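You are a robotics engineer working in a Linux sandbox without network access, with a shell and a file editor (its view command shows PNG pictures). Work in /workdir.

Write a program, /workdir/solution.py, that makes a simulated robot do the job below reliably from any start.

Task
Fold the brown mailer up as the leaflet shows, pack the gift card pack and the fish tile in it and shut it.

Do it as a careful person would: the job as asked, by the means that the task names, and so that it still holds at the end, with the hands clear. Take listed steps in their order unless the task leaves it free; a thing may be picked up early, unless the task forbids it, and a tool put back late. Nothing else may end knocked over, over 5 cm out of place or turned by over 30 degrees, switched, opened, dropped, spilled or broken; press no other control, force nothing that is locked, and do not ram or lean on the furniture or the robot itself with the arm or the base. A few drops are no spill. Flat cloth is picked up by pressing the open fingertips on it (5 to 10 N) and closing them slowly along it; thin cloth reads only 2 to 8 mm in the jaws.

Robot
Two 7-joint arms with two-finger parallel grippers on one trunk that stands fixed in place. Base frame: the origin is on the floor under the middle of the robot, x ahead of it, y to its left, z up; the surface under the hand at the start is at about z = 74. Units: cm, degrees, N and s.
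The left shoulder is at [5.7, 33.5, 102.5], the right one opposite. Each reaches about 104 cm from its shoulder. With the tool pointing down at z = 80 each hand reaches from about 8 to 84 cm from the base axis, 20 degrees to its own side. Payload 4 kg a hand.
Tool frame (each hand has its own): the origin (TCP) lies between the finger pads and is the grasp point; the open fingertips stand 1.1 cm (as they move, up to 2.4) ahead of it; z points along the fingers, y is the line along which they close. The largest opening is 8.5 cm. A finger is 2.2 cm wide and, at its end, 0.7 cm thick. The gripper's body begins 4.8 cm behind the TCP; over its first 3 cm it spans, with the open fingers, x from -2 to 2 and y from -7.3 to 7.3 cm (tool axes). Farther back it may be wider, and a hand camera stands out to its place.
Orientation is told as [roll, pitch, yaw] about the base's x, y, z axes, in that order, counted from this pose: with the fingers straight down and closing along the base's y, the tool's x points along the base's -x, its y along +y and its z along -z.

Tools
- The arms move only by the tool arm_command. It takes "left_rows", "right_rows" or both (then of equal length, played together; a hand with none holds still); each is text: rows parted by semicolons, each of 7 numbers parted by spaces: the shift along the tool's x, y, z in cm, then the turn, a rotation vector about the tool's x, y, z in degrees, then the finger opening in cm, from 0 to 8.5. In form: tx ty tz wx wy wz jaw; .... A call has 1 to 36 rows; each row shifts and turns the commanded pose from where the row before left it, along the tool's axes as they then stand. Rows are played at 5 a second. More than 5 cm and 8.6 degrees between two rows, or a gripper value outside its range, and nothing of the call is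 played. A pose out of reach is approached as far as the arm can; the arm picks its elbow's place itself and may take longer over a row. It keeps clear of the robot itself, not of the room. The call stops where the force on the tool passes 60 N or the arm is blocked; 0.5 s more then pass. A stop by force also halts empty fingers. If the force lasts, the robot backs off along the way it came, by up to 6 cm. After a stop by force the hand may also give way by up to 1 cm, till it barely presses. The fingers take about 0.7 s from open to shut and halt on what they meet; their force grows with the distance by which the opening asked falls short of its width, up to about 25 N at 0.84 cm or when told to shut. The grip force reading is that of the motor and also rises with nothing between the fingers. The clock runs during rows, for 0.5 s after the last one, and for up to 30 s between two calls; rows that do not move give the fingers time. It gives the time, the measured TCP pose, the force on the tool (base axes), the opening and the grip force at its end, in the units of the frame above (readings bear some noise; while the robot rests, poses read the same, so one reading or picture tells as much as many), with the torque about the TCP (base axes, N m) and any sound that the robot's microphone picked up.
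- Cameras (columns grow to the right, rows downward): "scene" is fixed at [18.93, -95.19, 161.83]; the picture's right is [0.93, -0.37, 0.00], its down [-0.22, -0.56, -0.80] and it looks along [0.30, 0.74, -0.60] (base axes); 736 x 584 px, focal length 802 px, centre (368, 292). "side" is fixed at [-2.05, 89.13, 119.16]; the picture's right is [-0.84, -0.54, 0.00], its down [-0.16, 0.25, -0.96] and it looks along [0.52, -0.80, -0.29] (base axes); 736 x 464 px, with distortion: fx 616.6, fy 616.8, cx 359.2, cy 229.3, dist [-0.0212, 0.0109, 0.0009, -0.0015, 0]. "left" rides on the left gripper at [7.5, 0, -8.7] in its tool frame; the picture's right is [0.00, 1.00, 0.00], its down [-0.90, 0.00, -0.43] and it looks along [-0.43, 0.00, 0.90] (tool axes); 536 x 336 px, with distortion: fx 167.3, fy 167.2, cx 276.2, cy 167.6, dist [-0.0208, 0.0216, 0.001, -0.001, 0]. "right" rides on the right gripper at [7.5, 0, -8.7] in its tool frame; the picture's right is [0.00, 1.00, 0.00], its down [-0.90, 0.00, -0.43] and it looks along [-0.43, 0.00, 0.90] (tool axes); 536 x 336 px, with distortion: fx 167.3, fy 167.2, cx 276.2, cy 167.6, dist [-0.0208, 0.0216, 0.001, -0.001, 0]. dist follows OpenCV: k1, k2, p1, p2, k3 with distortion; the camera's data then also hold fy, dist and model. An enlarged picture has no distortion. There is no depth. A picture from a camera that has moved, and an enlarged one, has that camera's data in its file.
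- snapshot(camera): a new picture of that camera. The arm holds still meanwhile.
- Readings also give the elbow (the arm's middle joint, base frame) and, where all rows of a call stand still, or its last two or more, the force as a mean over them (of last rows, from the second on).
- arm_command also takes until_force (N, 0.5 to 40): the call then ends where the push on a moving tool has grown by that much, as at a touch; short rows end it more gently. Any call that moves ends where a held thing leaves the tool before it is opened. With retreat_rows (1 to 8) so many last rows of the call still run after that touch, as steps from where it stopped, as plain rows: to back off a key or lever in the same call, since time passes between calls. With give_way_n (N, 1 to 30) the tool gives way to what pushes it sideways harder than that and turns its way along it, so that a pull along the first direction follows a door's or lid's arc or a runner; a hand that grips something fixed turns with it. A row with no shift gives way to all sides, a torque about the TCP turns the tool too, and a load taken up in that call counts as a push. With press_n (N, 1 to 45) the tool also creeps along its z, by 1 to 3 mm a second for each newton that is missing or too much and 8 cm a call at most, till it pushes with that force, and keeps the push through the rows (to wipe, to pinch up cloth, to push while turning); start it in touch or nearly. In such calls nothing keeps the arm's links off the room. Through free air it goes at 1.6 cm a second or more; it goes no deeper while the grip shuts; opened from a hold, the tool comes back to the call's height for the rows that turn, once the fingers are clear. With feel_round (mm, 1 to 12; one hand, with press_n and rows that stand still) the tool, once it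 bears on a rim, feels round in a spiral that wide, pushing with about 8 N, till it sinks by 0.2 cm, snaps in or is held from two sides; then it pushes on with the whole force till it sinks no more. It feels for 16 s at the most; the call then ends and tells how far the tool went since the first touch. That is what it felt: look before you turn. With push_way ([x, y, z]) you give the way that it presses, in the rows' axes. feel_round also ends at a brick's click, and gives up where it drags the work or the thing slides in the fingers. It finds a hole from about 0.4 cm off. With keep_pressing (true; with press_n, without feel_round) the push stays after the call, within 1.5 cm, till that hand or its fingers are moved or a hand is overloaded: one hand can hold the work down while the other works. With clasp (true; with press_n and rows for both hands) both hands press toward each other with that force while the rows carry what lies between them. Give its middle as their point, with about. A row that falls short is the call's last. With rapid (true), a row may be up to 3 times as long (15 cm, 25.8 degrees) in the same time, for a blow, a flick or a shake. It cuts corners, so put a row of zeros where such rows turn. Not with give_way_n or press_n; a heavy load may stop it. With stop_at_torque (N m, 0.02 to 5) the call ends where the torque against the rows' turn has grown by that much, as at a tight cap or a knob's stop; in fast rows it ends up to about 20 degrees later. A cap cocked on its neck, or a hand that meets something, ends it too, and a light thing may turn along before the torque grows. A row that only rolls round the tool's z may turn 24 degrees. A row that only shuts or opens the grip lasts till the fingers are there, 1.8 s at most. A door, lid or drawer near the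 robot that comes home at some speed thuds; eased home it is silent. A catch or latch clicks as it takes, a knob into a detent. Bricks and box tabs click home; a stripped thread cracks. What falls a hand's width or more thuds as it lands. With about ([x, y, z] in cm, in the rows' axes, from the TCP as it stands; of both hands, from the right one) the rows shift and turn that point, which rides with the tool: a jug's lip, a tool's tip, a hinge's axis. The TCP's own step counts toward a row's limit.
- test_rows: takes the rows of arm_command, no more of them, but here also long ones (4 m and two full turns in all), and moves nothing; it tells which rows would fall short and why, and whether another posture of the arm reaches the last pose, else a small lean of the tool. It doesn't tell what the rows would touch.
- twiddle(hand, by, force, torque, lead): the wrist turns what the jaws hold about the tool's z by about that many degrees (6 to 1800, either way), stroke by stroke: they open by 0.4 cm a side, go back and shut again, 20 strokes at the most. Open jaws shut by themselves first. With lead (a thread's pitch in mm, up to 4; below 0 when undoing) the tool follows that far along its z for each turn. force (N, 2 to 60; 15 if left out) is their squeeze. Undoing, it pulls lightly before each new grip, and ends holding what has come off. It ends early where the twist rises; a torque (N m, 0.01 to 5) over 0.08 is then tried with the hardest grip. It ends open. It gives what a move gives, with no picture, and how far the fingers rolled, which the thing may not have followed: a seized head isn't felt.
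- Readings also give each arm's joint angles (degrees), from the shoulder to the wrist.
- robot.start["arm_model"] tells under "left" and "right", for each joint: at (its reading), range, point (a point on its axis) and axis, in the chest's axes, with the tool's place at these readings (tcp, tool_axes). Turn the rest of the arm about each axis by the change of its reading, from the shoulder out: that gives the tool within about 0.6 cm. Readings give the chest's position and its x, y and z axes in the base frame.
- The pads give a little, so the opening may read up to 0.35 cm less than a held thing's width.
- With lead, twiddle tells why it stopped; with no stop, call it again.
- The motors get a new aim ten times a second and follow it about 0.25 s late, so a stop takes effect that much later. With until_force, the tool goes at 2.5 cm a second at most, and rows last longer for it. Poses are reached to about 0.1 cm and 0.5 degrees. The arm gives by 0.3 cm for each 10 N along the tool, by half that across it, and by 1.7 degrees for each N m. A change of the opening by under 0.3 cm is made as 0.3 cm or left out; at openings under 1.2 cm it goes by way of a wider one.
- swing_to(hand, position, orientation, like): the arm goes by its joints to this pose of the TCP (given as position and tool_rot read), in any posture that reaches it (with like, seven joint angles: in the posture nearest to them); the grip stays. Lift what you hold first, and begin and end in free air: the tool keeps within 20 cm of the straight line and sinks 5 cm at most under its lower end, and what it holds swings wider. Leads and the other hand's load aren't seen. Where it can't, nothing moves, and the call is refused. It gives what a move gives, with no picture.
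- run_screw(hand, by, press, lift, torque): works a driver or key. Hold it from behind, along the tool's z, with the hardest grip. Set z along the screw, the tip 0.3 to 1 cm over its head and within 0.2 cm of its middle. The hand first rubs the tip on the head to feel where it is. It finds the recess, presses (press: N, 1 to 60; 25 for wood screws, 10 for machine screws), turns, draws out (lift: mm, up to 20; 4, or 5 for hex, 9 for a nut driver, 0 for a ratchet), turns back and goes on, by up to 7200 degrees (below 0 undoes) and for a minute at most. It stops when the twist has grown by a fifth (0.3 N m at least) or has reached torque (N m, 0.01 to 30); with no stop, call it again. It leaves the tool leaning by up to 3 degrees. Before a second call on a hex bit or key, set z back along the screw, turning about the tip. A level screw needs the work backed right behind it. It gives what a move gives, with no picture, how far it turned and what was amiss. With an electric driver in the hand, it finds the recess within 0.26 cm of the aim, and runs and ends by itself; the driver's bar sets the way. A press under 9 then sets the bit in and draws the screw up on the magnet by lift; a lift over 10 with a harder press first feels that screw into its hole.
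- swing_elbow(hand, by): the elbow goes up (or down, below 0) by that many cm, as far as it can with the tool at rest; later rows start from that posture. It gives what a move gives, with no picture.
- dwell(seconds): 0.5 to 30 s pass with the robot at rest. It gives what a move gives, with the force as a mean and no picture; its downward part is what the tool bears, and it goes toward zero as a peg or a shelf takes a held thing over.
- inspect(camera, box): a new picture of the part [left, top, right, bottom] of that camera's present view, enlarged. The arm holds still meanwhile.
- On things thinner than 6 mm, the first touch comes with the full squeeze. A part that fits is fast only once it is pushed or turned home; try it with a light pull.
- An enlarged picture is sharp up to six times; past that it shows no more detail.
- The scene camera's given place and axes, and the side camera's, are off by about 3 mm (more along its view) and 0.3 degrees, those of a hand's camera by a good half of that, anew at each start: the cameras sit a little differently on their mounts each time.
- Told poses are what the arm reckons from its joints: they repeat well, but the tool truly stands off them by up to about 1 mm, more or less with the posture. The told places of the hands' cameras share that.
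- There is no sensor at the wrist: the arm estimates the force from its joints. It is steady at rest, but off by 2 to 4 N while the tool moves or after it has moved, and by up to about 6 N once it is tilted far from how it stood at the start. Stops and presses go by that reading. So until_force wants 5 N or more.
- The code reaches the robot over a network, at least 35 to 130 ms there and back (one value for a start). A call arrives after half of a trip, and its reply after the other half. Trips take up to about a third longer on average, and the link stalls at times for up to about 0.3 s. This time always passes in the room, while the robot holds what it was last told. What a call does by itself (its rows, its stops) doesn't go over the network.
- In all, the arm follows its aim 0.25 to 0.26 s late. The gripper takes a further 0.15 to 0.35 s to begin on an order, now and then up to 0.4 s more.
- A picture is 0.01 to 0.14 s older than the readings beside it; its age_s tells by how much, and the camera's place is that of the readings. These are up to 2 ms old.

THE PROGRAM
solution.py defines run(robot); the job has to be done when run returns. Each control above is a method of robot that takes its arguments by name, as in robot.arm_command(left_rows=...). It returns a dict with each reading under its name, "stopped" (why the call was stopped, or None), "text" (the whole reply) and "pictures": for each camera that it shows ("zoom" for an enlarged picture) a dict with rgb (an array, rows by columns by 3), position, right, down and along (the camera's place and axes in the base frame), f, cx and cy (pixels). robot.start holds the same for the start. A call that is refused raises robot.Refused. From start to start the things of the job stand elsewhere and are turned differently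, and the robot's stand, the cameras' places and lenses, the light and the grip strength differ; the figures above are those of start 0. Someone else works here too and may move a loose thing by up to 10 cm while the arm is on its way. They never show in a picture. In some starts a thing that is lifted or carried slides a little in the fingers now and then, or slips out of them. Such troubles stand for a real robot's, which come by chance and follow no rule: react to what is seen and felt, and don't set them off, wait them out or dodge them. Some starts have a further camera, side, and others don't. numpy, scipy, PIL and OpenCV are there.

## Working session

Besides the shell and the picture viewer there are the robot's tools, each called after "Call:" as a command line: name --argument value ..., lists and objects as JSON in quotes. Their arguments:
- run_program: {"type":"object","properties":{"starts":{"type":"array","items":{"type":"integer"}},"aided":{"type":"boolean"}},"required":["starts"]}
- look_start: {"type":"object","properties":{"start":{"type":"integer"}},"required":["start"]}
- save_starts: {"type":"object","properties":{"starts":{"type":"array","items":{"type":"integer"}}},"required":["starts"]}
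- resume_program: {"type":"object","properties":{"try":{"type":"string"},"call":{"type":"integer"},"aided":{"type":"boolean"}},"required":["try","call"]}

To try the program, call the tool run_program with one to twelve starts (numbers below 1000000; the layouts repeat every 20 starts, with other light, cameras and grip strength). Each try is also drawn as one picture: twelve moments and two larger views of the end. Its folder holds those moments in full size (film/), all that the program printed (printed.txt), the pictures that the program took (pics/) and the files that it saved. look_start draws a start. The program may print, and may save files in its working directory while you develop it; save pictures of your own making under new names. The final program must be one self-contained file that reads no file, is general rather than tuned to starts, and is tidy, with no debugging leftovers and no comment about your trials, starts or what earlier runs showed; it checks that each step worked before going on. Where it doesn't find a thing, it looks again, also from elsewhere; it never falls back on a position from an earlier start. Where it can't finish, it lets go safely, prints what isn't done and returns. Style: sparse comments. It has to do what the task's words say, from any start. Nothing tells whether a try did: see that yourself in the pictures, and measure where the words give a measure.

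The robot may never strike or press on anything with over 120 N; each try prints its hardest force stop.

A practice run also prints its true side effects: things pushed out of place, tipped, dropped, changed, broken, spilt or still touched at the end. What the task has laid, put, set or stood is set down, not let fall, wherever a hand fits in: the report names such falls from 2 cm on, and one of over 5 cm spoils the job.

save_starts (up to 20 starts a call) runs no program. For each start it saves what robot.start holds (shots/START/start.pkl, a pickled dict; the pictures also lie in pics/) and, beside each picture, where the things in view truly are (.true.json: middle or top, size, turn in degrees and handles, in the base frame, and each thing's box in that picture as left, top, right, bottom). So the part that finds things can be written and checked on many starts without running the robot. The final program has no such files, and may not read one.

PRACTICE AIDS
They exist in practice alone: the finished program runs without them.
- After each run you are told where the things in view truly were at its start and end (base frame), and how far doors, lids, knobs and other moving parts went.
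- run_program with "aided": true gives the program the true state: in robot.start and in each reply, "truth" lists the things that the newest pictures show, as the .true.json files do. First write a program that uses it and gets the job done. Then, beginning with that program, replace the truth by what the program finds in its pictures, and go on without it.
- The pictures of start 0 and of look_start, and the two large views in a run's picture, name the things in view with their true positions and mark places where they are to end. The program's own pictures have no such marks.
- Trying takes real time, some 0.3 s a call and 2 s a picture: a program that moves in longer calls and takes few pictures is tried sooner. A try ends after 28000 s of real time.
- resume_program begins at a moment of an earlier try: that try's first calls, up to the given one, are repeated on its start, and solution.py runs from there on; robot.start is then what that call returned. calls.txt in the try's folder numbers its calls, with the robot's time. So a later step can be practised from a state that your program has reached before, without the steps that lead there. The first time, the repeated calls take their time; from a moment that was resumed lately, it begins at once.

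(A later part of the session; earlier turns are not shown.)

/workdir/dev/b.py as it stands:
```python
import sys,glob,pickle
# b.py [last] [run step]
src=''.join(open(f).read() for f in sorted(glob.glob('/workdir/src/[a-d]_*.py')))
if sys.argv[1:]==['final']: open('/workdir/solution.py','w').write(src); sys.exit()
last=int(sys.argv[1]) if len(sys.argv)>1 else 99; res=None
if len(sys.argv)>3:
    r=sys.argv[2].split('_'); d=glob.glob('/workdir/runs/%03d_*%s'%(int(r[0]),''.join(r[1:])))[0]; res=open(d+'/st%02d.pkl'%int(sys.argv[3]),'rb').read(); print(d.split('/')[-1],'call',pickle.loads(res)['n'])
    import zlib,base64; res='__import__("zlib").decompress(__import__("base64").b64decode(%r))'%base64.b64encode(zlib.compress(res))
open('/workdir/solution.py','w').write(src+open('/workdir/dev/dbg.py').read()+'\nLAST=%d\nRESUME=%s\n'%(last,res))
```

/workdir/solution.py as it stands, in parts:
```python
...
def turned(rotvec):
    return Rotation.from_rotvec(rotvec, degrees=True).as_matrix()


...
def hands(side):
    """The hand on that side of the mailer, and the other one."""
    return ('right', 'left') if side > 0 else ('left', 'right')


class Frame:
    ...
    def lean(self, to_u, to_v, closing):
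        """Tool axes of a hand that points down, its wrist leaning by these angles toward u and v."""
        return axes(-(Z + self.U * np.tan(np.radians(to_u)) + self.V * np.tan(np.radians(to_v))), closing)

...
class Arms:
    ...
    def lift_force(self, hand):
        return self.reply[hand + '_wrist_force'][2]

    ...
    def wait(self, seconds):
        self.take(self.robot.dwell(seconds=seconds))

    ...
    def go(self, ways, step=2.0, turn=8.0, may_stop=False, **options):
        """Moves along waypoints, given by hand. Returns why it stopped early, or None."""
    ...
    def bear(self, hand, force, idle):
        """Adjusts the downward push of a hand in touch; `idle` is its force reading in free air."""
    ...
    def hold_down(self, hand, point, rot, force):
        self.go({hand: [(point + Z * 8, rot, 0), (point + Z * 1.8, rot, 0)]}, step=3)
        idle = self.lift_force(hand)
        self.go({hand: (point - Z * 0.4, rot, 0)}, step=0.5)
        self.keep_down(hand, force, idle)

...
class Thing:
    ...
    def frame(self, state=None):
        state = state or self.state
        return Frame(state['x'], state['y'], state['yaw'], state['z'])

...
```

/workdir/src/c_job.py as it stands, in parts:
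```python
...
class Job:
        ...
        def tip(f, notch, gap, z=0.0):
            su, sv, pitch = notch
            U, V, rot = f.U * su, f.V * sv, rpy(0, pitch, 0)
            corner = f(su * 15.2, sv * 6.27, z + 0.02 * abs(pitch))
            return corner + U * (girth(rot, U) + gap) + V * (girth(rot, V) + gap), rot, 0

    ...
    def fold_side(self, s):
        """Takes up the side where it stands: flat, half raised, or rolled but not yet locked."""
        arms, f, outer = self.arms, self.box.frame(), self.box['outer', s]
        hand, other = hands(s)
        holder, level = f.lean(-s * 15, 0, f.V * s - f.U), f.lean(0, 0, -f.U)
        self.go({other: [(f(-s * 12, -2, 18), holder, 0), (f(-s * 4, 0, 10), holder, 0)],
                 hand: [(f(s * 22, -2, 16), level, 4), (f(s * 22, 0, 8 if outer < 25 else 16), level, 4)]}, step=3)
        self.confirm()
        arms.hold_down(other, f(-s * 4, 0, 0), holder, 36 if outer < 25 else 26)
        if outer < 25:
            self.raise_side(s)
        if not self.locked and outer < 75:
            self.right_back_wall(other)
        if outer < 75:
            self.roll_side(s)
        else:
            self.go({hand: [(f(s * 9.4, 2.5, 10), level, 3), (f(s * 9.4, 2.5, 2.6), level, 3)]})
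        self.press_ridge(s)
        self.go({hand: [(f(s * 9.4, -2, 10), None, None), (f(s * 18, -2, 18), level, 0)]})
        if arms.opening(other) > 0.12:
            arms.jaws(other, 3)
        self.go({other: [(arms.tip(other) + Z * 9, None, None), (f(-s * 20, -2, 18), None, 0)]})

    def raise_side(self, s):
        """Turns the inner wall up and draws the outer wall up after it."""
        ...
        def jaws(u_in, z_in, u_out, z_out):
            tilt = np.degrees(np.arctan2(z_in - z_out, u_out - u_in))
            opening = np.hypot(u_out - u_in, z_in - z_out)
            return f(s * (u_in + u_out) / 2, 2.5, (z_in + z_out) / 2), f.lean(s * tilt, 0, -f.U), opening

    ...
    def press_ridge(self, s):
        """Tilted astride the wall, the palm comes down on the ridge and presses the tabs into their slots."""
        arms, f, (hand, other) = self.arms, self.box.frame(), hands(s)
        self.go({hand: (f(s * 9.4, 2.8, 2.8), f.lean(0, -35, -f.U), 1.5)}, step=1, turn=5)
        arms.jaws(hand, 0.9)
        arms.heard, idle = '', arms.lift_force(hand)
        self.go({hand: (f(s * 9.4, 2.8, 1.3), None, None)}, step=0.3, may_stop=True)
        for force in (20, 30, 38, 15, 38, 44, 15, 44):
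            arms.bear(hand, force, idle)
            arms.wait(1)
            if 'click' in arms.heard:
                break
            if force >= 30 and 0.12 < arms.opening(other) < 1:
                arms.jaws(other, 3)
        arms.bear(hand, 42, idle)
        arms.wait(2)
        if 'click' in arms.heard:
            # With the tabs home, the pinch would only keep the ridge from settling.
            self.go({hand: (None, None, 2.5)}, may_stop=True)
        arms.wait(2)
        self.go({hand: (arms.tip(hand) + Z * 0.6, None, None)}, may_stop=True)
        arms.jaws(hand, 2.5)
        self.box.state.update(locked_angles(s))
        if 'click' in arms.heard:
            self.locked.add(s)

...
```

Call:
resume_program --try "088_start306" --call 278 --aided true

```text
start 306: the program ran to its end; ended at 548 s after 30 calls; force stops 0; side effects: mailer is still touched; mailer left roll is still touched; picture: runs/093_start306/film.png
truly, at the start (base frame, cm): brown mailer middle [40.7, 1.7, 74.1], turned -104.0 degrees; gift card pack middle [60.1, -26.6, 74.8], turned -113.0 degrees; brown mailer inside top [41.1, 1.6, 74.3], turned -104.0 degrees; fish tile middle [55.5, 25.0, 74.8], turned 28.0 degrees; brown mailer right lid wing middle [55.9, -13.4, 74.1], turned to 0.0 degrees (shut 90.0, open 0.0); brown mailer right back ear middle [46.5, -12.4, 74.1], turned to 0.0 degrees (shut 90.0, open 0.0); brown mailer left inner wall middle [45.5, 20.7, 74.1], turned to 0.0 degrees (shut 90.0, open 0.0); brown mailer lid middle [58.4, -2.7, 74.1], turned to -0.0 degrees (shut 90.0, open 0.0); brown mailer right outer wall middle [37.6, -10.8, 74.1], turned to 0.0 degrees (shut 90.0, open 0.0); brown mailer right wall top middle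 [36.8, -14.1, 74.1], turned to 0.0 degrees (shut 90.0, open 0.0); brown mailer back wall middle [49.7, -0.5, 74.1], turned to -0.0 degrees (shut 90.0, open 0.0); brown mailer right inner wall middle [36.0, -17.3, 74.1], turned to 0.0 degrees (shut 90.0, open 0.0); brown mailer left wall top middle [44.7, 17.5, 74.1], turned to 0.0 degrees (shut 90.0, open 0.0); brown mailer left outer wall middle [43.9, 14.2, 74.1], turned to 0.0 degrees (shut 90.0, open 0.0); brown mailer tuck flap middle [66.8, -4.8, 74.1], turned to -0.0 degrees (shut 90.0, open 0.0); brown mailer left back ear middle [52.5, 11.4, 74.1], turned to 0.0 degrees (shut 90.0, open 0.0)
truly, at the end (base frame, cm): brown mailer middle [44.3, -0.6, 74.1], turned -91.0 degrees; gift card pack middle [61.8, -29.1, 74.8], turned -120.0 degrees; brown mailer inside top [44.7, -0.6, 74.3], turned -91.0 degrees; fish tile middle [59.2, 27.4, 74.8], turned -60.0 degrees; brown mailer left inner wall middle [44.5, 8.5, 77.2], turned to 89.6 degrees (shut 90.0, open 0.0); brown mailer left outer wall middle [44.6, 9.2, 77.2], turned to 90.4 degrees (shut 90.0, open 0.0); brown mailer left back ear middle [48.0, 8.8, 77.1], turned to 90.0 degrees (shut 90.0, open 0.0); brown mailer left wall top middle [44.6, 8.8, 80.2], turned to 90.8 degrees (shut 90.0, open 0.0); brown mailer left front ear middle [41.1, 8.9, 77.1], turned to 90.0 degrees (shut 90.0, open 0.0); brown mailer right inner wall middle [44.1, -9.8, 77.2], turned to 84.6 degrees (shut 90.0, open 0.0); brown mailer right outer wall middle [44.1, -10.5, 77.2], turned to 89.6 degrees (shut 90.0, open 0.0); brown mailer right back ear middle [47.5, -10.2, 77.1], turned to 89.5 degrees (shut 90.0, open 0.0); brown mailer right wall top middle [44.1, -10.1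, 80.2], turned to 94.7 degrees (shut 90.0, open 0.0); brown mailer right front ear middle [40.6, -10.1, 77.1], turned to 89.5 degrees (shut 90.0, open 0.0); brown mailer back wall middle [50.5, -0.8, 77.2], turned to 89.2 degrees (shut 90.0, open 0.0); brown mailer front wall middle [38.1, -0.5, 77.2], turned to 89.3 degrees (shut 90.0, open 0.0)
truly, parts that move: brown mailer right lid wing turns from 90 (shut) to 0 (open) degrees: 0 at the start, 0 to 0.3 on the way, 0.3 at the end; brown mailer right back ear turns from 90 (shut) to 0 (open) degrees: 0 at the start, -27.9 to 140.5 on the way, 89.5 at the end; brown mailer left inner wall turns from 90 (shut) to 0 (open) degrees: 0 at the start, 0 to 133.6 on the way, 89.6 at the end; brown mailer lid turns from 90 (shut) to 0 (open) degrees: -0 at the start, -47.9 to 7.5 on the way, -23 at the end; brown mailer right outer wall turns from 90 (shut) to 0 (open) degrees: 0 at the start, -0.1 to 90.4 on the way, 89.6 at the end; brown mailer right wall top turns from 90 (shut) to 0 (open) degrees: 0 at the start, -3.1 to 94.9 on the way, 94.7 at the end; brown mailer back wall turns from 90 (shut) to 0 (open) degrees: -0 at the start, -0.1 to 146.9 on the way, 89.2 at the end; brown mailer right inner wall turns from 90 (shut) to 0 (open) degrees: 0 at the start, 0 to 130.1 on the way, 84.6 at the end
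left 75.5 [-0.  3. -6.] o0.96 -92.0 t0 [90, 63, 117, 88] 
F25 75.2 [-2.  6. 17.] o1.04 -93.0 t0 [90, 80, 99, 88] click, click
y-4 75.2 [0. 0. 4.] o0.96 -93.0 t0 [90, 80, 100, 89] click, click
y+4 75.2 [-1.  2.  4.] o1.12 -92.0 t0 [90, 80, 100, 89] click, click
y+0 75.2 [0. 1. 4.] o0.96 -92.0 t0 [90, 80, 100, 89] click, click
42 75.0 [-5.  5. 33.] o0.96 -92.0 t0 [90, 88, 92, 89] click, click
open 74.9 [-6.  4. 32.] o2.52 -91.0 t0 [90, 91, 90, 89] click, click
```

Call:
resume_program --try "086_start217" --call 186 --aided true

```text
start 217: the program ran to its end; ended at 408 s after 41 calls; force stops 0; side effects: mailer left back ear is still touched; mailer right roll is still touched; picture: runs/094_start217/film.png
truly, at the start (base frame, cm): brown mailer middle [39.3, -6.2, 74.1], turned -71.0 degrees; gift card pack middle [58.8, -28.6, 74.8], turned -33.0 degrees; brown mailer inside top [39.7, -6.0, 74.3], turned -71.0 degrees; fish tile middle [60.6, 26.2, 74.8], turned -172.0 degrees; brown mailer left lid wing middle [53.3, 10.1, 74.1], turned to 0.0 degrees (shut 90.0, open 0.0); brown mailer left back ear middle [44.1, 8.3, 74.1], turned to 0.0 degrees (shut 90.0, open 0.0); brown mailer right inner wall middle [45.6, -24.8, 74.1], turned to 0.0 degrees (shut 90.0, open 0.0); brown mailer right wall top middle [44.5, -21.6, 74.1], turned to 0.0 degrees (shut 90.0, open 0.0); brown mailer right outer wall middle [43.4, -18.4, 74.1], turned to 0.0 degrees (shut 90.0, open 0.0); brown mailer left inner wall middle [33.1, 12.4, 74.1], turned to 0.0 degrees (shut 90.0, open 0.0); brown mailer left wall top middle [34.2, 9.3, 74.1], turned to 0.0 degrees (shut 90.0, open 0.0); brown mailer lid middle [56.6, -0.4, 74.1], turned to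 -0.0 degrees (shut 90.0, open 0.0); brown mailer right back ear middle [51.8, -14.9, 74.1], turned to 0.0 degrees (shut 90.0, open 0.0); brown mailer left outer wall middle [35.2, 6.1, 74.1], turned to 0.0 degrees (shut 90.0, open 0.0); brown mailer right front ear middle [34.6, -20.6, 74.1], turned to -0.0 degrees (shut 90.0, open 0.0); brown mailer tuck flap middle [64.9, 2.4, 74.1], turned to -0.0 degrees (shut 90.0, open 0.0)
truly, at the end (base frame, cm): brown mailer middle [43.6, 0.6, 74.2], turned -90.0 degrees; gift card pack middle [58.8, -28.6, 74.8], turned -33.0 degrees; brown mailer inside top [44.0, 0.6, 74.3], turned -90.0 degrees; fish tile middle [60.6, 26.2, 74.8], turned -172.0 degrees; brown mailer right inner wall middle [43.5, -8.6, 77.2], turned to 88.3 degrees (shut 90.0, open 0.0); brown mailer right outer wall middle [43.5, -9.3, 77.2], turned to 90.3 degrees (shut 90.0, open 0.0); brown mailer left back ear middle [46.9, 10.3, 77.0], turned to 84.8 degrees (shut 90.0, open 0.0); brown mailer right back ear middle [46.9, -9.0, 77.0], turned to 89.8 degrees (shut 90.0, open 0.0); brown mailer right wall top middle [43.5, -8.9, 80.2], turned to 92.1 degrees (shut 90.0, open 0.0); brown mailer right front ear middle [40.0, -8.9, 77.2], turned to 89.9 degrees (shut 90.0, open 0.0); brown mailer left front ear middle [40.0, 10.4, 77.2], turned to 83.2 degrees (shut 90.0, open 0.0); brown mailer left outer wall middle [43.6, 13.5, 74.2], turned to 0.2 degrees (shut 90.0, open 0.0); brown mailer left wall top middle [43.6, 16.8, 74.2], turned to -0.1 degrees (shut 90.0, open 0.0); brown mailer back wall middle [49.7, 0.5, 77.2], turned to 90.9 degrees (shut 90.0, open 0.0); brown mailer left lid wing middle [52.0, 11.5, 85.9], turned to 0.4 degrees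 (shut 90.0, open 0.0); brown mailer front wall middle [37.3, 0.6, 77.2], turned to 87.9 degrees (shut 90.0, open 0.0)
truly, parts that move: brown mailer left lid wing turns from 90 (shut) to 0 (open) degrees: 0 at the start, 0 to 0.5 on the way, 0.4 at the end; brown mailer left back ear turns from 90 (shut) to 0 (open) degrees: 0 at the start, -28 to 145 on the way, 84.8 at the end; brown mailer right inner wall turns from 90 (shut) to 0 (open) degrees: 0 at the start, 0 to 131.5 on the way, 88.3 at the end; brown mailer right wall top turns from 90 (shut) to 0 (open) degrees: 0 at the start, -2.9 to 92.1 on the way, 92.1 at the end; brown mailer right outer wall turns from 90 (shut) to 0 (open) degrees: 0 at the start, -0.1 to 90.6 on the way, 90.3 at the end; brown mailer left inner wall turns from 90 (shut) to 0 (open) degrees: 0 at the start, 0 to 0 on the way, -0 at the end; brown mailer left wall top turns from 90 (shut) to 0 (open) degrees: 0 at the start, -0.1 to 0 on the way, -0.1 at the end; brown mailer lid turns from 90 (shut) to 0 (open) degrees: -0 at the start, -49.6 to 6.9 on the way, -24.4 at the end
right 75.5 [-1.  0.  0.] o1.00 -89.0 t2 [90, 69, 111, 91] 
F25 75.2 [-2. -4. 23.] o1.00 -88.0 t0 [90, 69, 111, 91] 
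y+4 75.2 [-1.  1. 22.] o0.96 -85.0 t1 [90, 69, 111, 91] 
y-4 75.1 [-2. -3. 23.] o1.04 -91.0 t0 [90, 70, 110, 91] 
y+0 75.1 [-1. -2. 22.] o1.00 -89.0 t0 [90, 70, 110, 91] 
F32 75.1 [-3. -3. 29.] o1.00 -89.0 t0 [90, 70, 110, 91] 
y+6 75.1 [-1.  3. 26.] o1.04 -85.0 t3 [90, 70, 110, 91] 
y-6 75.1 [-2. -5. 28.] o1.04 -92.0 t0 [90, 71, 109, 91] 
y+0 75.1 [ 1.  1. 28.] o0.96 -89.0 t1 [90, 71, 109, 91] 
42 74.9 [-3.  1. 38.] o1.00 -89.0 t2 [90, 91, 89, 91] click, click
open 74.9 [-1.  1. 39.] o2.52 -90.0 t0 [90, 92, 88, 91] click, click
```

Call:
resume_program --try "086_start219" --call 204 --aided true

```text
start 219: the program ran to its end; ended at 445 s after 41 calls; force stops 0; side effects: mailer left back ear is still touched; mailer right side is still touched; mailer right roll is still touched; mailer right inner is still touched; picture: runs/095_start219/film.png
truly, at the start (base frame, cm): brown mailer middle [42.6, 3.6, 74.1], turned -90.0 degrees; gift card pack middle [72.9, -19.6, 74.8], turned 13.0 degrees; brown mailer inside top [43.0, 3.6, 74.3], turned -90.0 degrees; fish tile middle [68.4, 24.0, 74.8], turned 93.0 degrees; brown mailer right back ear middle [51.7, -8.6, 74.1], turned to 0.0 degrees (shut 90.0, open 0.0); brown mailer right wall top middle [42.6, -12.6, 74.1], turned to 0.0 degrees (shut 90.0, open 0.0); brown mailer right lid wing middle [61.0, -7.4, 74.1], turned to 0.0 degrees (shut 90.0, open 0.0); brown mailer right inner wall middle [42.5, -16.0, 74.1], turned to 0.0 degrees (shut 90.0, open 0.0); brown mailer right outer wall middle [42.6, -9.3, 74.1], turned to 0.0 degrees (shut 90.0, open 0.0); brown mailer left back ear middle [51.8, 15.8, 74.1], turned to 0.0 degrees (shut 90.0, open 0.0); brown mailer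 left wall top middle [42.7, 19.9, 74.1], turned to 0.0 degrees (shut 90.0, open 0.0); brown mailer left inner wall middle [42.7, 23.3, 74.1], turned to 0.0 degrees (shut 90.0, open 0.0); brown mailer left outer wall middle [42.7, 16.5, 74.1], turned to 0.0 degrees (shut 90.0, open 0.0); brown mailer back wall middle [51.9, 3.6, 74.1], turned to -0.0 degrees (shut 90.0, open 0.0); brown mailer left lid wing middle [61.1, 14.5, 74.1], turned to 0.0 degrees (shut 90.0, open 0.0); brown mailer lid middle [60.9, 3.5, 74.1], turned to -0.0 degrees (shut 90.0, open 0.0)
truly, at the end (base frame, cm): brown mailer middle [43.7, 1.0, 74.2], turned -89.0 degrees; gift card pack middle [72.9, -19.6, 74.8], turned 13.0 degrees; brown mailer inside top [44.1, 1.0, 74.3], turned -89.0 degrees; fish tile middle [70.1, 28.4, 74.8], turned 120.0 degrees; brown mailer right outer wall middle [43.9, -8.9, 77.2], turned to 89.9 degrees (shut 90.0, open 0.0); brown mailer right inner wall middle [43.9, -8.2, 77.5], turned to 109.7 degrees (shut 90.0, open 0.0); brown mailer right back ear middle [47.3, -8.5, 77.0], turned to 89.6 degrees (shut 90.0, open 0.0); brown mailer left back ear middle [46.9, 10.8, 77.0], turned to 84.2 degrees (shut 90.0, open 0.0); brown mailer right wall top middle [43.9, -8.6, 80.4], turned to 69.2 degrees (shut 90.0, open 0.0); brown mailer left front ear middle [39.8, 10.5, 77.4], turned to 86.7 degrees (shut 90.0, open 0.0); brown mailer right front ear middle [40.2, -8.6, 77.3], turned to 89.6 degrees (shut 90.0, open 0.0); brown mailer left outer wall middle [43.5, 13.9, 74.2], turned to 0.2 degrees (shut 90.0, open 0.0); brown mailer left wall top middle [43.4, 17.2, 74.2], turned to 0.2 degrees (shut 90.0, open 0.0); brown mailer back wall middle [49.8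, 1.1, 77.2], turned to 91.4 degrees (shut 90.0, open 0.0); brown mailer front wall middle [37.3, 0.8, 77.2], turned to 83.8 degrees (shut 90.0, open 0.0); brown mailer left inner wall middle [43.3, 20.6, 74.2], turned to 0.1 degrees (shut 90.0, open 0.0)
truly, parts that move: brown mailer right back ear turns from 90 (shut) to 0 (open) degrees: 0 at the start, -31.1 to 148.7 on the way, 89.6 at the end; brown mailer right wall top turns from 90 (shut) to 0 (open) degrees: 0 at the start, -2.8 to 70.7 on the way, 69.2 at the end; brown mailer right lid wing turns from 90 (shut) to 0 (open) degrees: 0 at the start, 0 to 0.3 on the way, 0.2 at the end; brown mailer right inner wall turns from 90 (shut) to 0 (open) degrees: 0 at the start, 0 to 128.7 on the way, 109.7 at the end; brown mailer right outer wall turns from 90 (shut) to 0 (open) degrees: 0 at the start, -0.1 to 91.8 on the way, 89.9 at the end; brown mailer left back ear turns from 90 (shut) to 0 (open) degrees: 0 at the start, -31.1 to 137.8 on the way, 84.2 at the end; brown mailer left wall top turns from 90 (shut) to 0 (open) degrees: 0 at the start, 0 to 0.2 on the way, 0.2 at the end; brown mailer left inner wall turns from 90 (shut) to 0 (open) degrees: 0 at the start, 0 to 0.1 on the way, 0.1 at the end
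right 75.6 [-1. -1. -1.] o1.08 -88.0 t2 [90, 69, 110, 91] 
F25 75.2 [-2. -3. 22.] o1.04 -88.0 t0 [90, 69, 110, 91] 
y+4 75.2 [-1. -1. 21.] o1.04 -86.0 t1 [90, 70, 109, 91] 
y-4 75.1 [-1. -5. 20.] o1.08 -90.0 t0 [90, 70, 110, 91] 
y+0 75.2 [ 0. -1. 19.] o1.04 -89.0 t1 [90, 70, 109, 91] 
F32 75.1 [-3. -4. 30.] o1.04 -89.0 t1 [90, 71, 108, 91] 
y+6 75.2 [-1. -1.  4.] o1.01 -84.0 t0 [90, 69, 110, 91] 
y-6 75.3 [ 0. -2.  7.] o1.01 -93.0 t0 [90, 68, 112, 91] 
y+0 75.3 [ 0. -1.  8.] o1.01 -89.0 t1 [90, 68, 112, 91] 
42 75.1 [-4. -3. 22.] o1.04 -89.0 t0 [90, 69, 110, 91]
```

```bash
cd /workdir; python3 - <<'EOF'
p='src/c_job.py'; t=open(p).read()
old="""        self.press_ridge(s)
        self.go({hand: [(f(s * 9.4, -2, 10), None, None), (f(s * 18, -2, 18), level, 0)]})
"""
new="""        self.press_ridge(s)
        if s not in self.locked and not arms.holding:
            # A loose side springs against the fingers, which would take the mailer up with them.
            self.go({other: (arms.tip(other) + Z * 9, None, None)})
            arms.hold_down(other, f(-s * 4, 0, 0), holder, 26)
        self.go({hand: [(f(s * 9.4, -2, 10), None, None), (f(s * 18, -2, 18), level, 0)]})
"""
assert old in t; t=t.replace(old,new)
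old=t[t.index('        """Tilted astride the wall, the palm'):t.index("            arms.wait(1)\n            if 'click' in arms.heard:\n                break")]
new='''        """Tilted astride the wall, the palm presses the ridge down; tabs that catch are rocked into their slots."""
        arms, f, (hand, other) = self.arms, self.box.frame(), hands(s)
        astride = f.lean(0, -35, -f.U)
        self.go({hand: (f(s * 9.4, 2.8, 2.8), astride, 1.5)}, step=1, turn=5)
        arms.jaws(hand, 0.9)
        arms.heard, idle = '', arms.lift_force(hand)
        self.go({hand: (f(s * 9.4, 2.8, 1.3), None, None)}, step=0.3, may_stop=True)
        for force, rock in ((20, 0), (30, 0), (38, 0), (15, 0), (38, 0), *((25, 4), (44, 0), (32, 6), (44, 0)) * 2):
            arms.bear(hand, force, idle)
            for yaw in (rock, -rock, 0) if rock else ():
                self.go({hand: (None, turned(Z * s * yaw) @ astride, None)}, turn=2, may_stop=True)
'''
t=t.replace(old,new)
open(p,'w').write(t)
EOF
python3 dev/b.py final; sed -n '/def press_ridge/,/staticmethod/p' solution.py; awk 'length>125' solution.py
```

```text
    def press_ridge(self, s):
        """Tilted astride the wall, the palm presses the ridge down; tabs that catch are rocked into their slots."""
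        arms, f, (hand, other) = self.arms, self.box.frame(), hands(s)
        astride = f.lean(0, -35, -f.U)
        self.go({hand: (f(s * 9.4, 2.8, 2.8), astride, 1.5)}, step=1, turn=5)
        arms.jaws(hand, 0.9)
        arms.heard, idle = '', arms.lift_force(hand)
        self.go({hand: (f(s * 9.4, 2.8, 1.3), None, None)}, step=0.3, may_stop=True)
        for force, rock in ((20, 0), (30, 0), (38, 0), (15, 0), (38, 0), *((25, 4), (44, 0), (32, 6), (44, 0)) * 2):
            arms.bear(hand, force, idle)
            for yaw in (rock, -rock, 0) if rock else ():
                self.go({hand: (None, turned(Z * s * yaw) @ astride, None)}, turn=2, may_stop=True)
            arms.wait(1)
            if 'click' in arms.heard:
                break
            if force >= 30 and 0.12 < arms.opening(other) < 1:
                arms.jaws(other, 3)
        arms.bear(hand, 42, idle)
        arms.wait(2)
        if 'click' in arms.heard:
            # With the tabs home, the pinch would only keep the ridge from settling.
            self.go({hand: (None, None, 2.5)}, may_stop=True)
        arms.wait(2)
        self.go({hand: (arms.tip(hand) + Z * 0.6, None, None)}, may_stop=True)
        arms.jaws(hand, 2.5)
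        self.box.state.update(locked_angles(s))
        if 'click' in arms.heard:
            self.locked.add(s)

    @staticmethod
```

```bash
cd /workdir; cp solution.py /tmp/final_v4.py
```

```text
(no output)
```

Call:
run_program --starts '[400,401,402,403,404,405,406,407,408,409]'

```text
start 400: the program ran to its end; ended at 771 s after 394 calls; force stops 0; side effects: none; picture: runs/096_start400/film.png
truly, at the start (base frame, cm): brown mailer middle [49.1, -5.5, 74.1], turned -32.0 degrees; gift card pack middle [70.9, -26.1, 74.8], turned 165.0 degrees; brown mailer inside top [49.4, -5.2, 74.3], turned -32.0 degrees; fish tile middle [73.5, 25.4, 74.8], turned 180.0 degrees; brown mailer left lid wing middle [49.5, 15.9, 74.1], turned to 0.0 degrees (shut 90.0, open 0.0); brown mailer lid middle [58.8, 10.0, 74.1], turned to -0.0 degrees (shut 90.0, open 0.0); brown mailer left back ear middle [43.6, 8.7, 74.1], turned to 0.0 degrees (shut 90.0, open 0.0); brown mailer tuck flap middle [63.4, 17.3, 74.1], turned to -0.0 degrees (shut 90.0, open 0.0); brown mailer back wall middle [54.0, 2.3, 74.1], turned to -0.0 degrees (shut 90.0, open 0.0); brown mailer right front ear middle [54.7, -19.7, 74.1], turned to -0.0 degrees (shut 90.0, open 0.0); brown mailer left outer wall middle [38.2, 1.3, 74.1], turned to 0.0 degrees (shut 90.0, open 0.0); brown mailer right lid wing middle [68.2, 4.3, 74.1], turned to 0.0 degrees (shut 90.0, open 0.0); brown mailer left wall top middle [35.3, 3.1, 74.1], turned to 0.0 degrees (shut 90.0, open 0.0); brown mailer front wall middle [44.3, -13.3, 74.1], turned to 0.0 degrees (shut 90.0, open 0.0); brown mailer left inner wall middle [32.5, 4.9, 74.1], turned to 0.0 degrees (shut 90.0, open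 0.0); brown mailer right back ear middle [64.3, -4.3, 74.1], turned to 0.0 degrees (shut 90.0, open 0.0)
truly, at the end (base frame, cm): brown mailer middle [40.9, -0.1, 74.1], turned -92.0 degrees; gift card pack middle [40.9, -3.9, 75.1], turned -91.0 degrees; brown mailer inside top [41.3, -0.1, 74.3], turned -92.0 degrees; fish tile middle [41.3, 3.6, 75.1], turned 87.0 degrees; brown mailer left wall top middle [41.2, 9.4, 80.2], turned to 92.1 degrees (shut 90.0, open 0.0); brown mailer right wall top middle [40.6, -9.6, 80.2], turned to 92.8 degrees (shut 90.0, open 0.0); brown mailer right back ear middle [43.9, -9.7, 77.0], turned to 89.6 degrees (shut 90.0, open 0.0); brown mailer right lid wing middle [40.6, -8.6, 77.8], turned to 94.1 degrees (shut 90.0, open 0.0); brown mailer left lid wing middle [41.1, 8.4, 77.8], turned to 94.4 degrees (shut 90.0, open 0.0); brown mailer left outer wall middle [41.2, 9.8, 77.2], turned to 89.6 degrees (shut 90.0, open 0.0); brown mailer right outer wall middle [40.6, -9.9, 77.2], turned to 89.6 degrees (shut 90.0, open 0.0); brown mailer left back ear middle [44.5, 9.3, 77.0], turned to 89.6 degrees (shut 90.0, open 0.0); brown mailer left inner wall middle [41.2, 9.0, 77.2], turned to 87.3 degrees (shut 90.0, open 0.0); brown mailer right inner wall middle [40.6, -9.2, 77.2], turned to 86.5 degrees (shut 90.0, open 0.0); brown mailer left front ear middle [37.7, 9.5, 77.1], turned to 89.5 degrees (shut 90.0, open 0.0); brown mailer right front ear middle [37.1, -9.5, 77.1], turned to 89.5 degrees (shut 90.0, open 0.0)
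truly, parts that move: brown mailer left lid wing turns from 90 (shut) to 0 (open) degrees: 0 at the start, 0 to 161.5 on the way, 94.4 at the end; brown mailer lid turns from 90 (shut) to 0 (open) degrees: -0 at the start, -48.5 to 90.9 on the way, 90.9 at the end; brown mailer left back ear turns from 90 (shut) to 0 (open) degrees: 0 at the start, -27.9 to 144.5 on the way, 89.6 at the end; brown mailer tuck flap turns from 90 (shut) to 0 (open) degrees: -0 at the start, -0 to 117.3 on the way, 88.7 at the end; brown mailer back wall turns from 90 (shut) to 0 (open) degrees: -0 at the start, -0.1 to 146.9 on the way, 91.2 at the end; brown mailer right front ear turns from 90 (shut) to 0 (open) degrees: -0 at the start, -19.3 to 147.7 on the way, 89.5 at the end; brown mailer left outer wall turns from 90 (shut) to 0 (open) degrees: 0 at the start, -0.1 to 90.6 on the way, 89.6 at the end; brown mailer right lid wing turns from 90 (shut) to 0 (open) degrees: 0 at the start, 0 to 161 on the way, 94.1 at the end
setting the fish tile aside: the fish tile is not in the fingers
The mailer is folded, packed and shut.

start 401: the program ran to its end; ended at 782 s after 377 calls; force stops 0; side effects: none; picture: runs/096_start401/film.png
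truly, at the start (base frame, cm): brown mailer middle [53.7, 7.3, 74.1], turned 152.0 degrees; gift card pack middle [38.4, -29.2, 74.8], turned 17.0 degrees; brown mailer inside top [53.5, 7.0, 74.3], turned 152.0 degrees; fish tile middle [49.3, 32.7, 74.8], turned -170.0 degrees; brown mailer left lid wing middle [55.0, -14.0, 74.1], turned to 0.0 degrees (shut 90.0, open 0.0); brown mailer tuck flap middle [41.3, -16.6, 74.1], turned to -0.0 degrees (shut 90.0, open 0.0); brown mailer lid middle [45.3, -8.9, 74.1], turned to -0.0 degrees (shut 90.0, open 0.0); brown mailer right front ear middle [47.1, 21.0, 74.1], turned to -0.0 degrees (shut 90.0, open 0.0); brown mailer left back ear middle [60.4, -6.4, 74.1], turned to 0.0 degrees (shut 90.0, open 0.0); brown mailer front wall middle [58.0, 15.4, 74.1], turned to 0.0 degrees (shut 90.0, open 0.0); brown mailer right outer wall middle [42.3, 13.3, 74.1], turned to 0.0 degrees (shut 90.0, open 0.0); brown mailer back wall middle [49.5, -0.9, 74.1], turned to -0.0 degrees (shut 90.0, open 0.0); brown mailer right wall top middle [39.3, 14.8, 74.1], turned to 0.0 degrees (shut 90.0, open 0.0); brown mailer right inner wall middle [36.3, 16.4, 74.1], turned to 0.0 degrees (shut 90.0, open 0.0); brown mailer right lid wing middle [35.5, -3.9, 74.1], turned to 0.0 degrees (shut 90.0, open 0.0); brown mailer right back ear middle [38.7, 4.9, 74.1], turned to 0.0 degrees (shut 90.0, open 0.0)
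truly, at the end (base frame, cm): brown mailer middle [39.3, -0.2, 74.1], turned -92.0 degrees; gift card pack middle [39.3, -3.7, 75.1], turned 89.0 degrees; brown mailer inside top [39.7, -0.3, 74.3], turned -92.0 degrees; fish tile middle [39.6, 3.8, 75.1], turned 88.0 degrees; brown mailer right wall top middle [39.1, -9.8, 80.2], turned to 91.9 degrees (shut 90.0, open 0.0); brown mailer left wall top middle [39.6, 9.3, 80.2], turned to 92.0 degrees (shut 90.0, open 0.0); brown mailer right lid wing middle [39.1, -8.7, 77.8], turned to 96.0 degrees (shut 90.0, open 0.0); brown mailer right back ear middle [42.4, -9.8, 77.0], turned to 89.6 degrees (shut 90.0, open 0.0); brown mailer right outer wall middle [39.0, -10.1, 77.2], turned to 89.6 degrees (shut 90.0, open 0.0); brown mailer left lid wing middle [39.6, 8.4, 77.8], turned to 91.9 degrees (shut 90.0, open 0.0); brown mailer left outer wall middle [39.6, 9.6, 77.2], turned to 89.6 degrees (shut 90.0, open 0.0); brown mailer left back ear middle [42.9, 9.2, 77.0], turned to 89.6 degrees (shut 90.0, open 0.0); brown mailer right inner wall middle [39.1, -9.4, 77.2], turned to 87.5 degrees (shut 90.0, open 0.0); brown mailer left inner wall middle [39.6, 8.9, 77.2], turned to 87.3 degrees (shut 90.0, open 0.0); brown mailer left front ear middle [36.1, 9.4, 77.1], turned to 89.5 degrees (shut 90.0, open 0.0); brown mailer right front ear middle [35.6, -9.7, 77.1], turned to 89.5 degrees (shut 90.0, open 0.0)
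truly, parts that move: brown mailer left lid wing turns from 90 (shut) to 0 (open) degrees: 0 at the start, 0 to 157.3 on the way, 91.9 at the end; brown mailer tuck flap turns from 90 (shut) to 0 (open) degrees: -0 at the start, -0 to 121.6 on the way, 88.6 at the end; brown mailer lid turns from 90 (shut) to 0 (open) degrees: -0 at the start, -50 to 91 on the way, 91 at the end; brown mailer right front ear turns from 90 (shut) to 0 (open) degrees: -0 at the start, -17.1 to 151.8 on the way, 89.5 at the end; brown mailer left back ear turns from 90 (shut) to 0 (open) degrees: 0 at the start, -31.9 to 142.6 on the way, 89.6 at the end; brown mailer front wall turns from 90 (shut) to 0 (open) degrees: 0 at the start, 0 to 144 on the way, 89.2 at the end; brown mailer right outer wall turns from 90 (shut) to 0 (open) degrees: 0 at the start, -0.1 to 92.3 on the way, 89.6 at the end; brown mailer back wall turns from 90 (shut) to 0 (open) degrees: -0 at the start, -0.1 to 148 on the way, 91.2 at the end
The mailer is folded, packed and shut.

start 402: the program ran to its end; ended at 785 s after 387 calls; force stops 0; side effects: none; picture: runs/096_start402/film.png
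truly, at the start (base frame, cm): brown mailer middle [37.7, 1.1, 74.1], turned -72.0 degrees; gift card pack middle [70.9, -24.1, 74.8], turned 105.0 degrees; brown mailer inside top [38.0, 1.2, 74.3], turned -72.0 degrees; fish tile middle [42.5, 22.7, 74.8], turned -53.0 degrees; brown mailer left lid wing middle [51.8, 17.2, 74.1], turned to 0.0 degrees (shut 90.0, open 0.0); brown mailer left back ear middle [42.5, 15.5, 74.1], turned to 0.0 degrees (shut 90.0, open 0.0); brown mailer lid middle [55.0, 6.7, 74.1], turned to -0.0 degrees (shut 90.0, open 0.0); brown mailer right wall top middle [42.7, -14.4, 74.1], turned to 0.0 degrees (shut 90.0, open 0.0); brown mailer right inner wall middle [43.7, -17.6, 74.1], turned to 0.0 degrees (shut 90.0, open 0.0); brown mailer right outer wall middle [41.6, -11.2, 74.1], turned to 0.0 degrees (shut 90.0, open 0.0); brown mailer tuck flap middle [63.3, 9.4, 74.1], turned to -0.0 degrees (shut 90.0, open 0.0); brown mailer back wall middle [46.4, 3.9, 74.1], turned to -0.0 degrees (shut 90.0, open 0.0); brown mailer right back ear middle [50.0, -7.8, 74.1], turned to 0.0 degrees (shut 90.0, open 0.0); brown mailer right front ear middle [32.8, -13.3, 74.1], turned to -0.0 degrees (shut 90.0, open 0.0); brown mailer left outer wall middle [33.7, 13.4, 74.1], turned to 0.0 degrees (shut 90.0, open 0.0); brown mailer left wall top middle [32.7, 16.6, 74.1], turned to 0.0 degrees (shut 90.0, open 0.0)
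truly, at the end (base frame, cm): brown mailer middle [39.8, 0.0, 74.1], turned -92.0 degrees; gift card pack middle [39.7, -3.6, 75.1], turned 89.0 degrees; brown mailer inside top [40.2, 0.0, 74.3], turned -92.0 degrees; fish tile middle [40.4, 3.8, 75.1], turned -93.0 degrees; brown mailer right wall top middle [39.5, -9.5, 80.2], turned to 92.9 degrees (shut 90.0, open 0.0); brown mailer left wall top middle [40.2, 9.6, 80.2], turned to 91.5 degrees (shut 90.0, open 0.0); brown mailer right back ear middle [42.9, -9.6, 77.0], turned to 89.6 degrees (shut 90.0, open 0.0); brown mailer right lid wing middle [39.5, -8.4, 77.8], turned to 95.4 degrees (shut 90.0, open 0.0); brown mailer right outer wall middle [39.5, -9.8, 77.2], turned to 89.6 degrees (shut 90.0, open 0.0); brown mailer left lid wing middle [40.1, 8.6, 77.8], turned to 94.3 degrees (shut 90.0, open 0.0); brown mailer left outer wall middle [40.2, 9.9, 77.2], turned to 89.6 degrees (shut 90.0, open 0.0); brown mailer left back ear middle [43.5, 9.4, 77.0], turned to 89.6 degrees (shut 90.0, open 0.0); brown mailer right inner wall middle [39.5, -9.1, 77.2], turned to 86.5 degrees (shut 90.0, open 0.0); brown mailer left inner wall middle [40.1, 9.2, 77.2], turned to 87.8 degrees (shut 90.0, open 0.0); brown mailer left front ear middle [36.7, 9.7, 77.1], turned to 89.5 degrees (shut 90.0, open 0.0); brown mailer right front ear middle [36.1, -9.3, 77.1], turned to 89.5 degrees (shut 90.0, open 0.0)
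truly, parts that move: brown mailer left lid wing turns from 90 (shut) to 0 (open) degrees: 0 at the start, 0 to 160.8 on the way, 94.3 at the end; brown mailer left back ear turns from 90 (shut) to 0 (open) degrees: 0 at the start, -32.3 to 145.1 on the way, 89.6 at the end; brown mailer lid turns from 90 (shut) to 0 (open) degrees: -0 at the start, -49.3 to 90.7 on the way, 90.7 at the end; brown mailer right wall top turns from 90 (shut) to 0 (open) degrees: 0 at the start, -2.9 to 94.3 on the way, 92.9 at the end; brown mailer right inner wall turns from 90 (shut) to 0 (open) degrees: 0 at the start, 0 to 129.6 on the way, 86.5 at the end; brown mailer right outer wall turns from 90 (shut) to 0 (open) degrees: 0 at the start, -0.1 to 90.5 on the way, 89.6 at the end; brown mailer tuck flap turns from 90 (shut) to 0 (open) degrees: -0 at the start, -0 to 115.7 on the way, 88.9 at the end; brown mailer back wall turns from 90 (shut) to 0 (open) degrees: -0 at the start, -0.1 to 148.1 on the way, 91.3 at the end
The mailer is folded, packed and shut.

start 403: the program ran to its end; ended at 828 s after 444 calls; force stops 0; side effects: none; picture: runs/096_start403/film.png
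truly, at the start (base frame, cm): brown mailer middle [52.7, 0.1, 74.1], turned 172.0 degrees; gift card pack middle [55.5, -40.8, 74.8], turned 65.0 degrees; brown mailer inside top [52.6, -0.3, 74.3], turned 172.0 degrees; fish tile middle [62.9, 19.8, 74.8], turned 98.0 degrees; brown mailer lid middle [50.1, -17.9, 74.1], turned to -0.0 degrees (shut 90.0, open 0.0); brown mailer tuck flap middle [48.9, -26.5, 74.1], turned to -0.0 degrees (shut 90.0, open 0.0); brown mailer left lid wing middle [60.9, -19.6, 74.1], turned to 0.0 degrees (shut 90.0, open 0.0); brown mailer right lid wing middle [39.2, -16.5, 74.1], turned to 0.0 degrees (shut 90.0, open 0.0); brown mailer back wall middle [51.4, -9.0, 74.1], turned to -0.0 degrees (shut 90.0, open 0.0); brown mailer left back ear middle [63.5, -10.6, 74.1], turned to 0.0 degrees (shut 90.0, open 0.0); brown mailer right back ear middle [39.3, -7.1, 74.1], turned to 0.0 degrees (shut 90.0, open 0.0); brown mailer right front ear middle [41.9, 10.8, 74.1], turned to -0.0 degrees (shut 90.0, open 0.0); brown mailer front wall middle [54.0, 9.2, 74.1], turned to 0.0 degrees (shut 90.0, open 0.0); brown mailer right outer wall middle [39.9, 2.0, 74.1], turned to 0.0 degrees (shut 90.0, open 0.0); brown mailer right wall top middle [36.6, 2.4, 74.1], turned to 0.0 degrees (shut 90.0, open 0.0); brown mailer right inner wall middle [33.3, 2.9, 74.1], turned to 0.0 degrees (shut 90.0, open 0.0)
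truly, at the end (base frame, cm): brown mailer middle [42.3, -0.1, 74.1], turned -91.0 degrees; gift card pack middle [42.8, -3.8, 75.1], turned 91.0 degrees; brown mailer inside top [42.7, -0.1, 74.3], turned -91.0 degrees; fish tile middle [42.6, 3.7, 75.1], turned 89.0 degrees; brown mailer left wall top middle [42.5, 9.5, 80.2], turned to 91.9 degrees (shut 90.0, open 0.0); brown mailer right wall top middle [42.2, -9.6, 80.2], turned to 92.2 degrees (shut 90.0, open 0.0); brown mailer left lid wing middle [42.5, 8.5, 77.8], turned to 94.1 degrees (shut 90.0, open 0.0); brown mailer left outer wall middle [42.5, 9.8, 77.2], turned to 89.6 degrees (shut 90.0, open 0.0); brown mailer right lid wing middle [42.1, -8.5, 77.8], turned to 95.6 degrees (shut 90.0, open 0.0); brown mailer right outer wall middle [42.1, -9.9, 77.2], turned to 89.6 degrees (shut 90.0, open 0.0); brown mailer right back ear middle [45.5, -9.6, 77.0], turned to 89.6 degrees (shut 90.0, open 0.0); brown mailer left back ear middle [45.8, 9.4, 77.0], turned to 89.6 degrees (shut 90.0, open 0.0); brown mailer left inner wall middle [42.5, 9.1, 77.2], turned to 87.4 degrees (shut 90.0, open 0.0); brown mailer right inner wall middle [42.2, -9.2, 77.2], turned to 87.1 degrees (shut 90.0, open 0.0); brown mailer left front ear middle [39.0, 9.5, 77.1], turned to 89.5 degrees (shut 90.0, open 0.0); brown mailer right front ear middle [38.7, -9.5, 77.1], turned to 89.5 degrees (shut 90.0, open 0.0)
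truly, parts that move: brown mailer lid turns from 90 (shut) to 0 (open) degrees: -0 at the start, -51.8 to 90.4 on the way, 90.4 at the end; brown mailer tuck flap turns from 90 (shut) to 0 (open) degrees: -0 at the start, -0 to 118.6 on the way, 89.2 at the end; brown mailer left lid wing turns from 90 (shut) to 0 (open) degrees: 0 at the start, 0 to 161.1 on the way, 94.1 at the end; brown mailer right lid wing turns from 90 (shut) to 0 (open) degrees: 0 at the start, 0 to 163.7 on the way, 95.6 at the end; brown mailer back wall turns from 90 (shut) to 0 (open) degrees: -0 at the start, -0.1 to 150.4 on the way, 91.2 at the end; brown mailer left back ear turns from 90 (shut) to 0 (open) degrees: 0 at the start, -41.5 to 141.7 on the way, 89.6 at the end; brown mailer right back ear turns from 90 (shut) to 0 (open) degrees: 0 at the start, -41.5 to 145.6 on the way, 89.6 at the end; brown mailer right front ear turns from 90 (shut) to 0 (open) degrees: -0 at the start, -17.7 to 146.9 on the way, 89.5 at the end
packing the gift card pack: the gift card pack is not in the fingers
The mailer is folded, packed and shut.

start 404: the program ran to its end; ended at 786 s after 375 calls; force stops 0; side effects: none; picture: runs/096_start404/film.png
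truly, at the start (base frame, cm): brown mailer middle [44.4, -2.8, 74.1], turned -97.0 degrees; gift card pack middle [49.1, -37.0, 74.8], turned -31.0 degrees; brown mailer inside top [44.8, -2.9, 74.3], turned -97.0 degrees; fish tile middle [60.7, 35.2, 74.8], turned -131.0 degrees; brown mailer left inner wall middle [46.7, 16.7, 74.1], turned to 0.0 degrees (shut 90.0, open 0.0); brown mailer left wall top middle [46.3, 13.4, 74.1], turned to 0.0 degrees (shut 90.0, open 0.0); brown mailer left outer wall middle [45.9, 10.0, 74.1], turned to 0.0 degrees (shut 90.0, open 0.0); brown mailer right inner wall middle [42.2, -22.3, 74.1], turned to 0.0 degrees (shut 90.0, open 0.0); brown mailer right wall top middle [42.6, -19.0, 74.1], turned to 0.0 degrees (shut 90.0, open 0.0); brown mailer left back ear middle [54.9, 8.3, 74.1], turned to 0.0 degrees (shut 90.0, open 0.0); brown mailer right back ear middle [52.0, -16.0, 74.1], turned to 0.0 degrees (shut 90.0, open 0.0); brown mailer right outer wall middle [42.9, -15.6, 74.1], turned to 0.0 degrees (shut 90.0, open 0.0); brown mailer left front ear middle [36.8, 10.4, 74.1], turned to -0.0 degrees (shut 90.0, open 0.0); brown mailer right lid wing middle [61.4, -15.8, 74.1], turned to 0.0 degrees (shut 90.0, open 0.0); brown mailer right front ear middle [34.0, -13.9, 74.1], turned to -0.0 degrees (shut 90.0, open 0.0); brown mailer left lid wing middle [63.9, 6.0, 74.1], turned to 0.0 degrees (shut 90.0, open 0.0)
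truly, at the end (base frame, cm): brown mailer middle [39.0, 0.4, 74.1], turned -90.0 degrees; gift card pack middle [38.5, -3.4, 75.1], turned 91.0 degrees; brown mailer inside top [39.4, 0.4, 74.3], turned -90.0 degrees; fish tile middle [39.5, 4.1, 75.1], turned 91.0 degrees; brown mailer right wall top middle [39.0, -9.2, 80.2], turned to 93.1 degrees (shut 90.0, open 0.0); brown mailer left wall top middle [39.0, 9.9, 80.2], turned to 91.8 degrees (shut 90.0, open 0.0); brown mailer right outer wall middle [39.0, -9.5, 77.2], turned to 89.6 degrees (shut 90.0, open 0.0); brown mailer right lid wing middle [39.0, -8.1, 77.8], turned to 96.1 degrees (shut 90.0, open 0.0); brown mailer right back ear middle [42.4, -9.1, 77.0], turned to 89.6 degrees (shut 90.0, open 0.0); brown mailer right inner wall middle [39.0, -8.8, 77.2], turned to 86.2 degrees (shut 90.0, open 0.0); brown mailer left lid wing middle [39.0, 8.9, 77.8], turned to 93.4 degrees (shut 90.0, open 0.0); brown mailer left outer wall middle [39.0, 10.2, 77.2], turned to 89.6 degrees (shut 90.0, open 0.0); brown mailer left back ear middle [42.3, 9.9, 77.0], turned to 89.6 degrees (shut 90.0, open 0.0); brown mailer left inner wall middle [39.0, 9.5, 77.2], turned to 87.5 degrees (shut 90.0, open 0.0); brown mailer right front ear middle [35.6, -9.2, 77.1], turned to 89.5 degrees (shut 90.0, open 0.0); brown mailer left front ear middle [35.5, 9.9, 77.1], turned to 89.5 degrees (shut 90.0, open 0.0)
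truly, parts that move: brown mailer left inner wall turns from 90 (shut) to 0 (open) degrees: 0 at the start, -0.1 to 133.5 on the way, 87.5 at the end; brown mailer left wall top turns from 90 (shut) to 0 (open) degrees: 0 at the start, -3.3 to 93.4 on the way, 91.8 at the end; brown mailer left outer wall turns from 90 (shut) to 0 (open) degrees: 0 at the start, -0.1 to 90.5 on the way, 89.6 at the end; brown mailer right inner wall turns from 90 (shut) to 0 (open) degrees: 0 at the start, 0 to 126.8 on the way, 86.2 at the end; brown mailer right wall top turns from 90 (shut) to 0 (open) degrees: 0 at the start, -2.9 to 94 on the way, 93.1 at the end; brown mailer left back ear turns from 90 (shut) to 0 (open) degrees: 0 at the start, -27.9 to 145.6 on the way, 89.6 at the end; brown mailer right back ear turns from 90 (shut) to 0 (open) degrees: 0 at the start, -27.9 to 143.4 on the way, 89.6 at the end; brown mailer right outer wall turns from 90 (shut) to 0 (open) degrees: 0 at the start, -0.1 to 90.9 on the way, 89.6 at the end
The mailer is folded, packed and shut.

start 405: the program ran to its end; ended at 765 s after 388 calls; force stops 0; side effects: none; picture: runs/096_start405/film.png
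truly, at the start (base frame, cm): brown mailer middle [37.6, 3.8, 74.1], turned -100.0 degrees; gift card pack middle [51.9, -24.8, 74.8], turned 130.0 degrees; brown mailer inside top [38.0, 3.8, 74.3], turned -100.0 degrees; fish tile middle [63.5, 27.3, 74.8], turned 140.0 degrees; brown mailer right back ear middle [44.5, -9.7, 74.1], turned to 0.0 degrees (shut 90.0, open 0.0); brown mailer left back ear middle [48.6, 14.4, 74.1], turned to 0.0 degrees (shut 90.0, open 0.0); brown mailer right wall top middle [34.9, -12.2, 74.1], turned to 0.0 degrees (shut 90.0, open 0.0); brown mailer right outer wall middle [35.5, -8.9, 74.1], turned to 0.0 degrees (shut 90.0, open 0.0); brown mailer right inner wall middle [34.4, -15.5, 74.1], turned to 0.0 degrees (shut 90.0, open 0.0); brown mailer right lid wing middle [53.9, -10.0, 74.1], turned to 0.0 degrees (shut 90.0, open 0.0); brown mailer left inner wall middle [40.9, 23.2, 74.1], turned to 0.0 degrees (shut 90.0, open 0.0); brown mailer left wall top middle [40.3, 19.9, 74.1], turned to 0.0 degrees (shut 90.0, open 0.0); brown mailer left lid wing middle [57.5, 11.6, 74.1], turned to 0.0 degrees (shut 90.0, open 0.0); brown mailer left outer wall middle [39.7, 16.6, 74.1], turned to 0.0 degrees (shut 90.0, open 0.0); brown mailer back wall middle [46.7, 2.3, 74.1], turned to -0.0 degrees (shut 90.0, open 0.0); brown mailer lid middle [55.6, 0.8, 74.1], turned to -0.0 degrees (shut 90.0, open 0.0)
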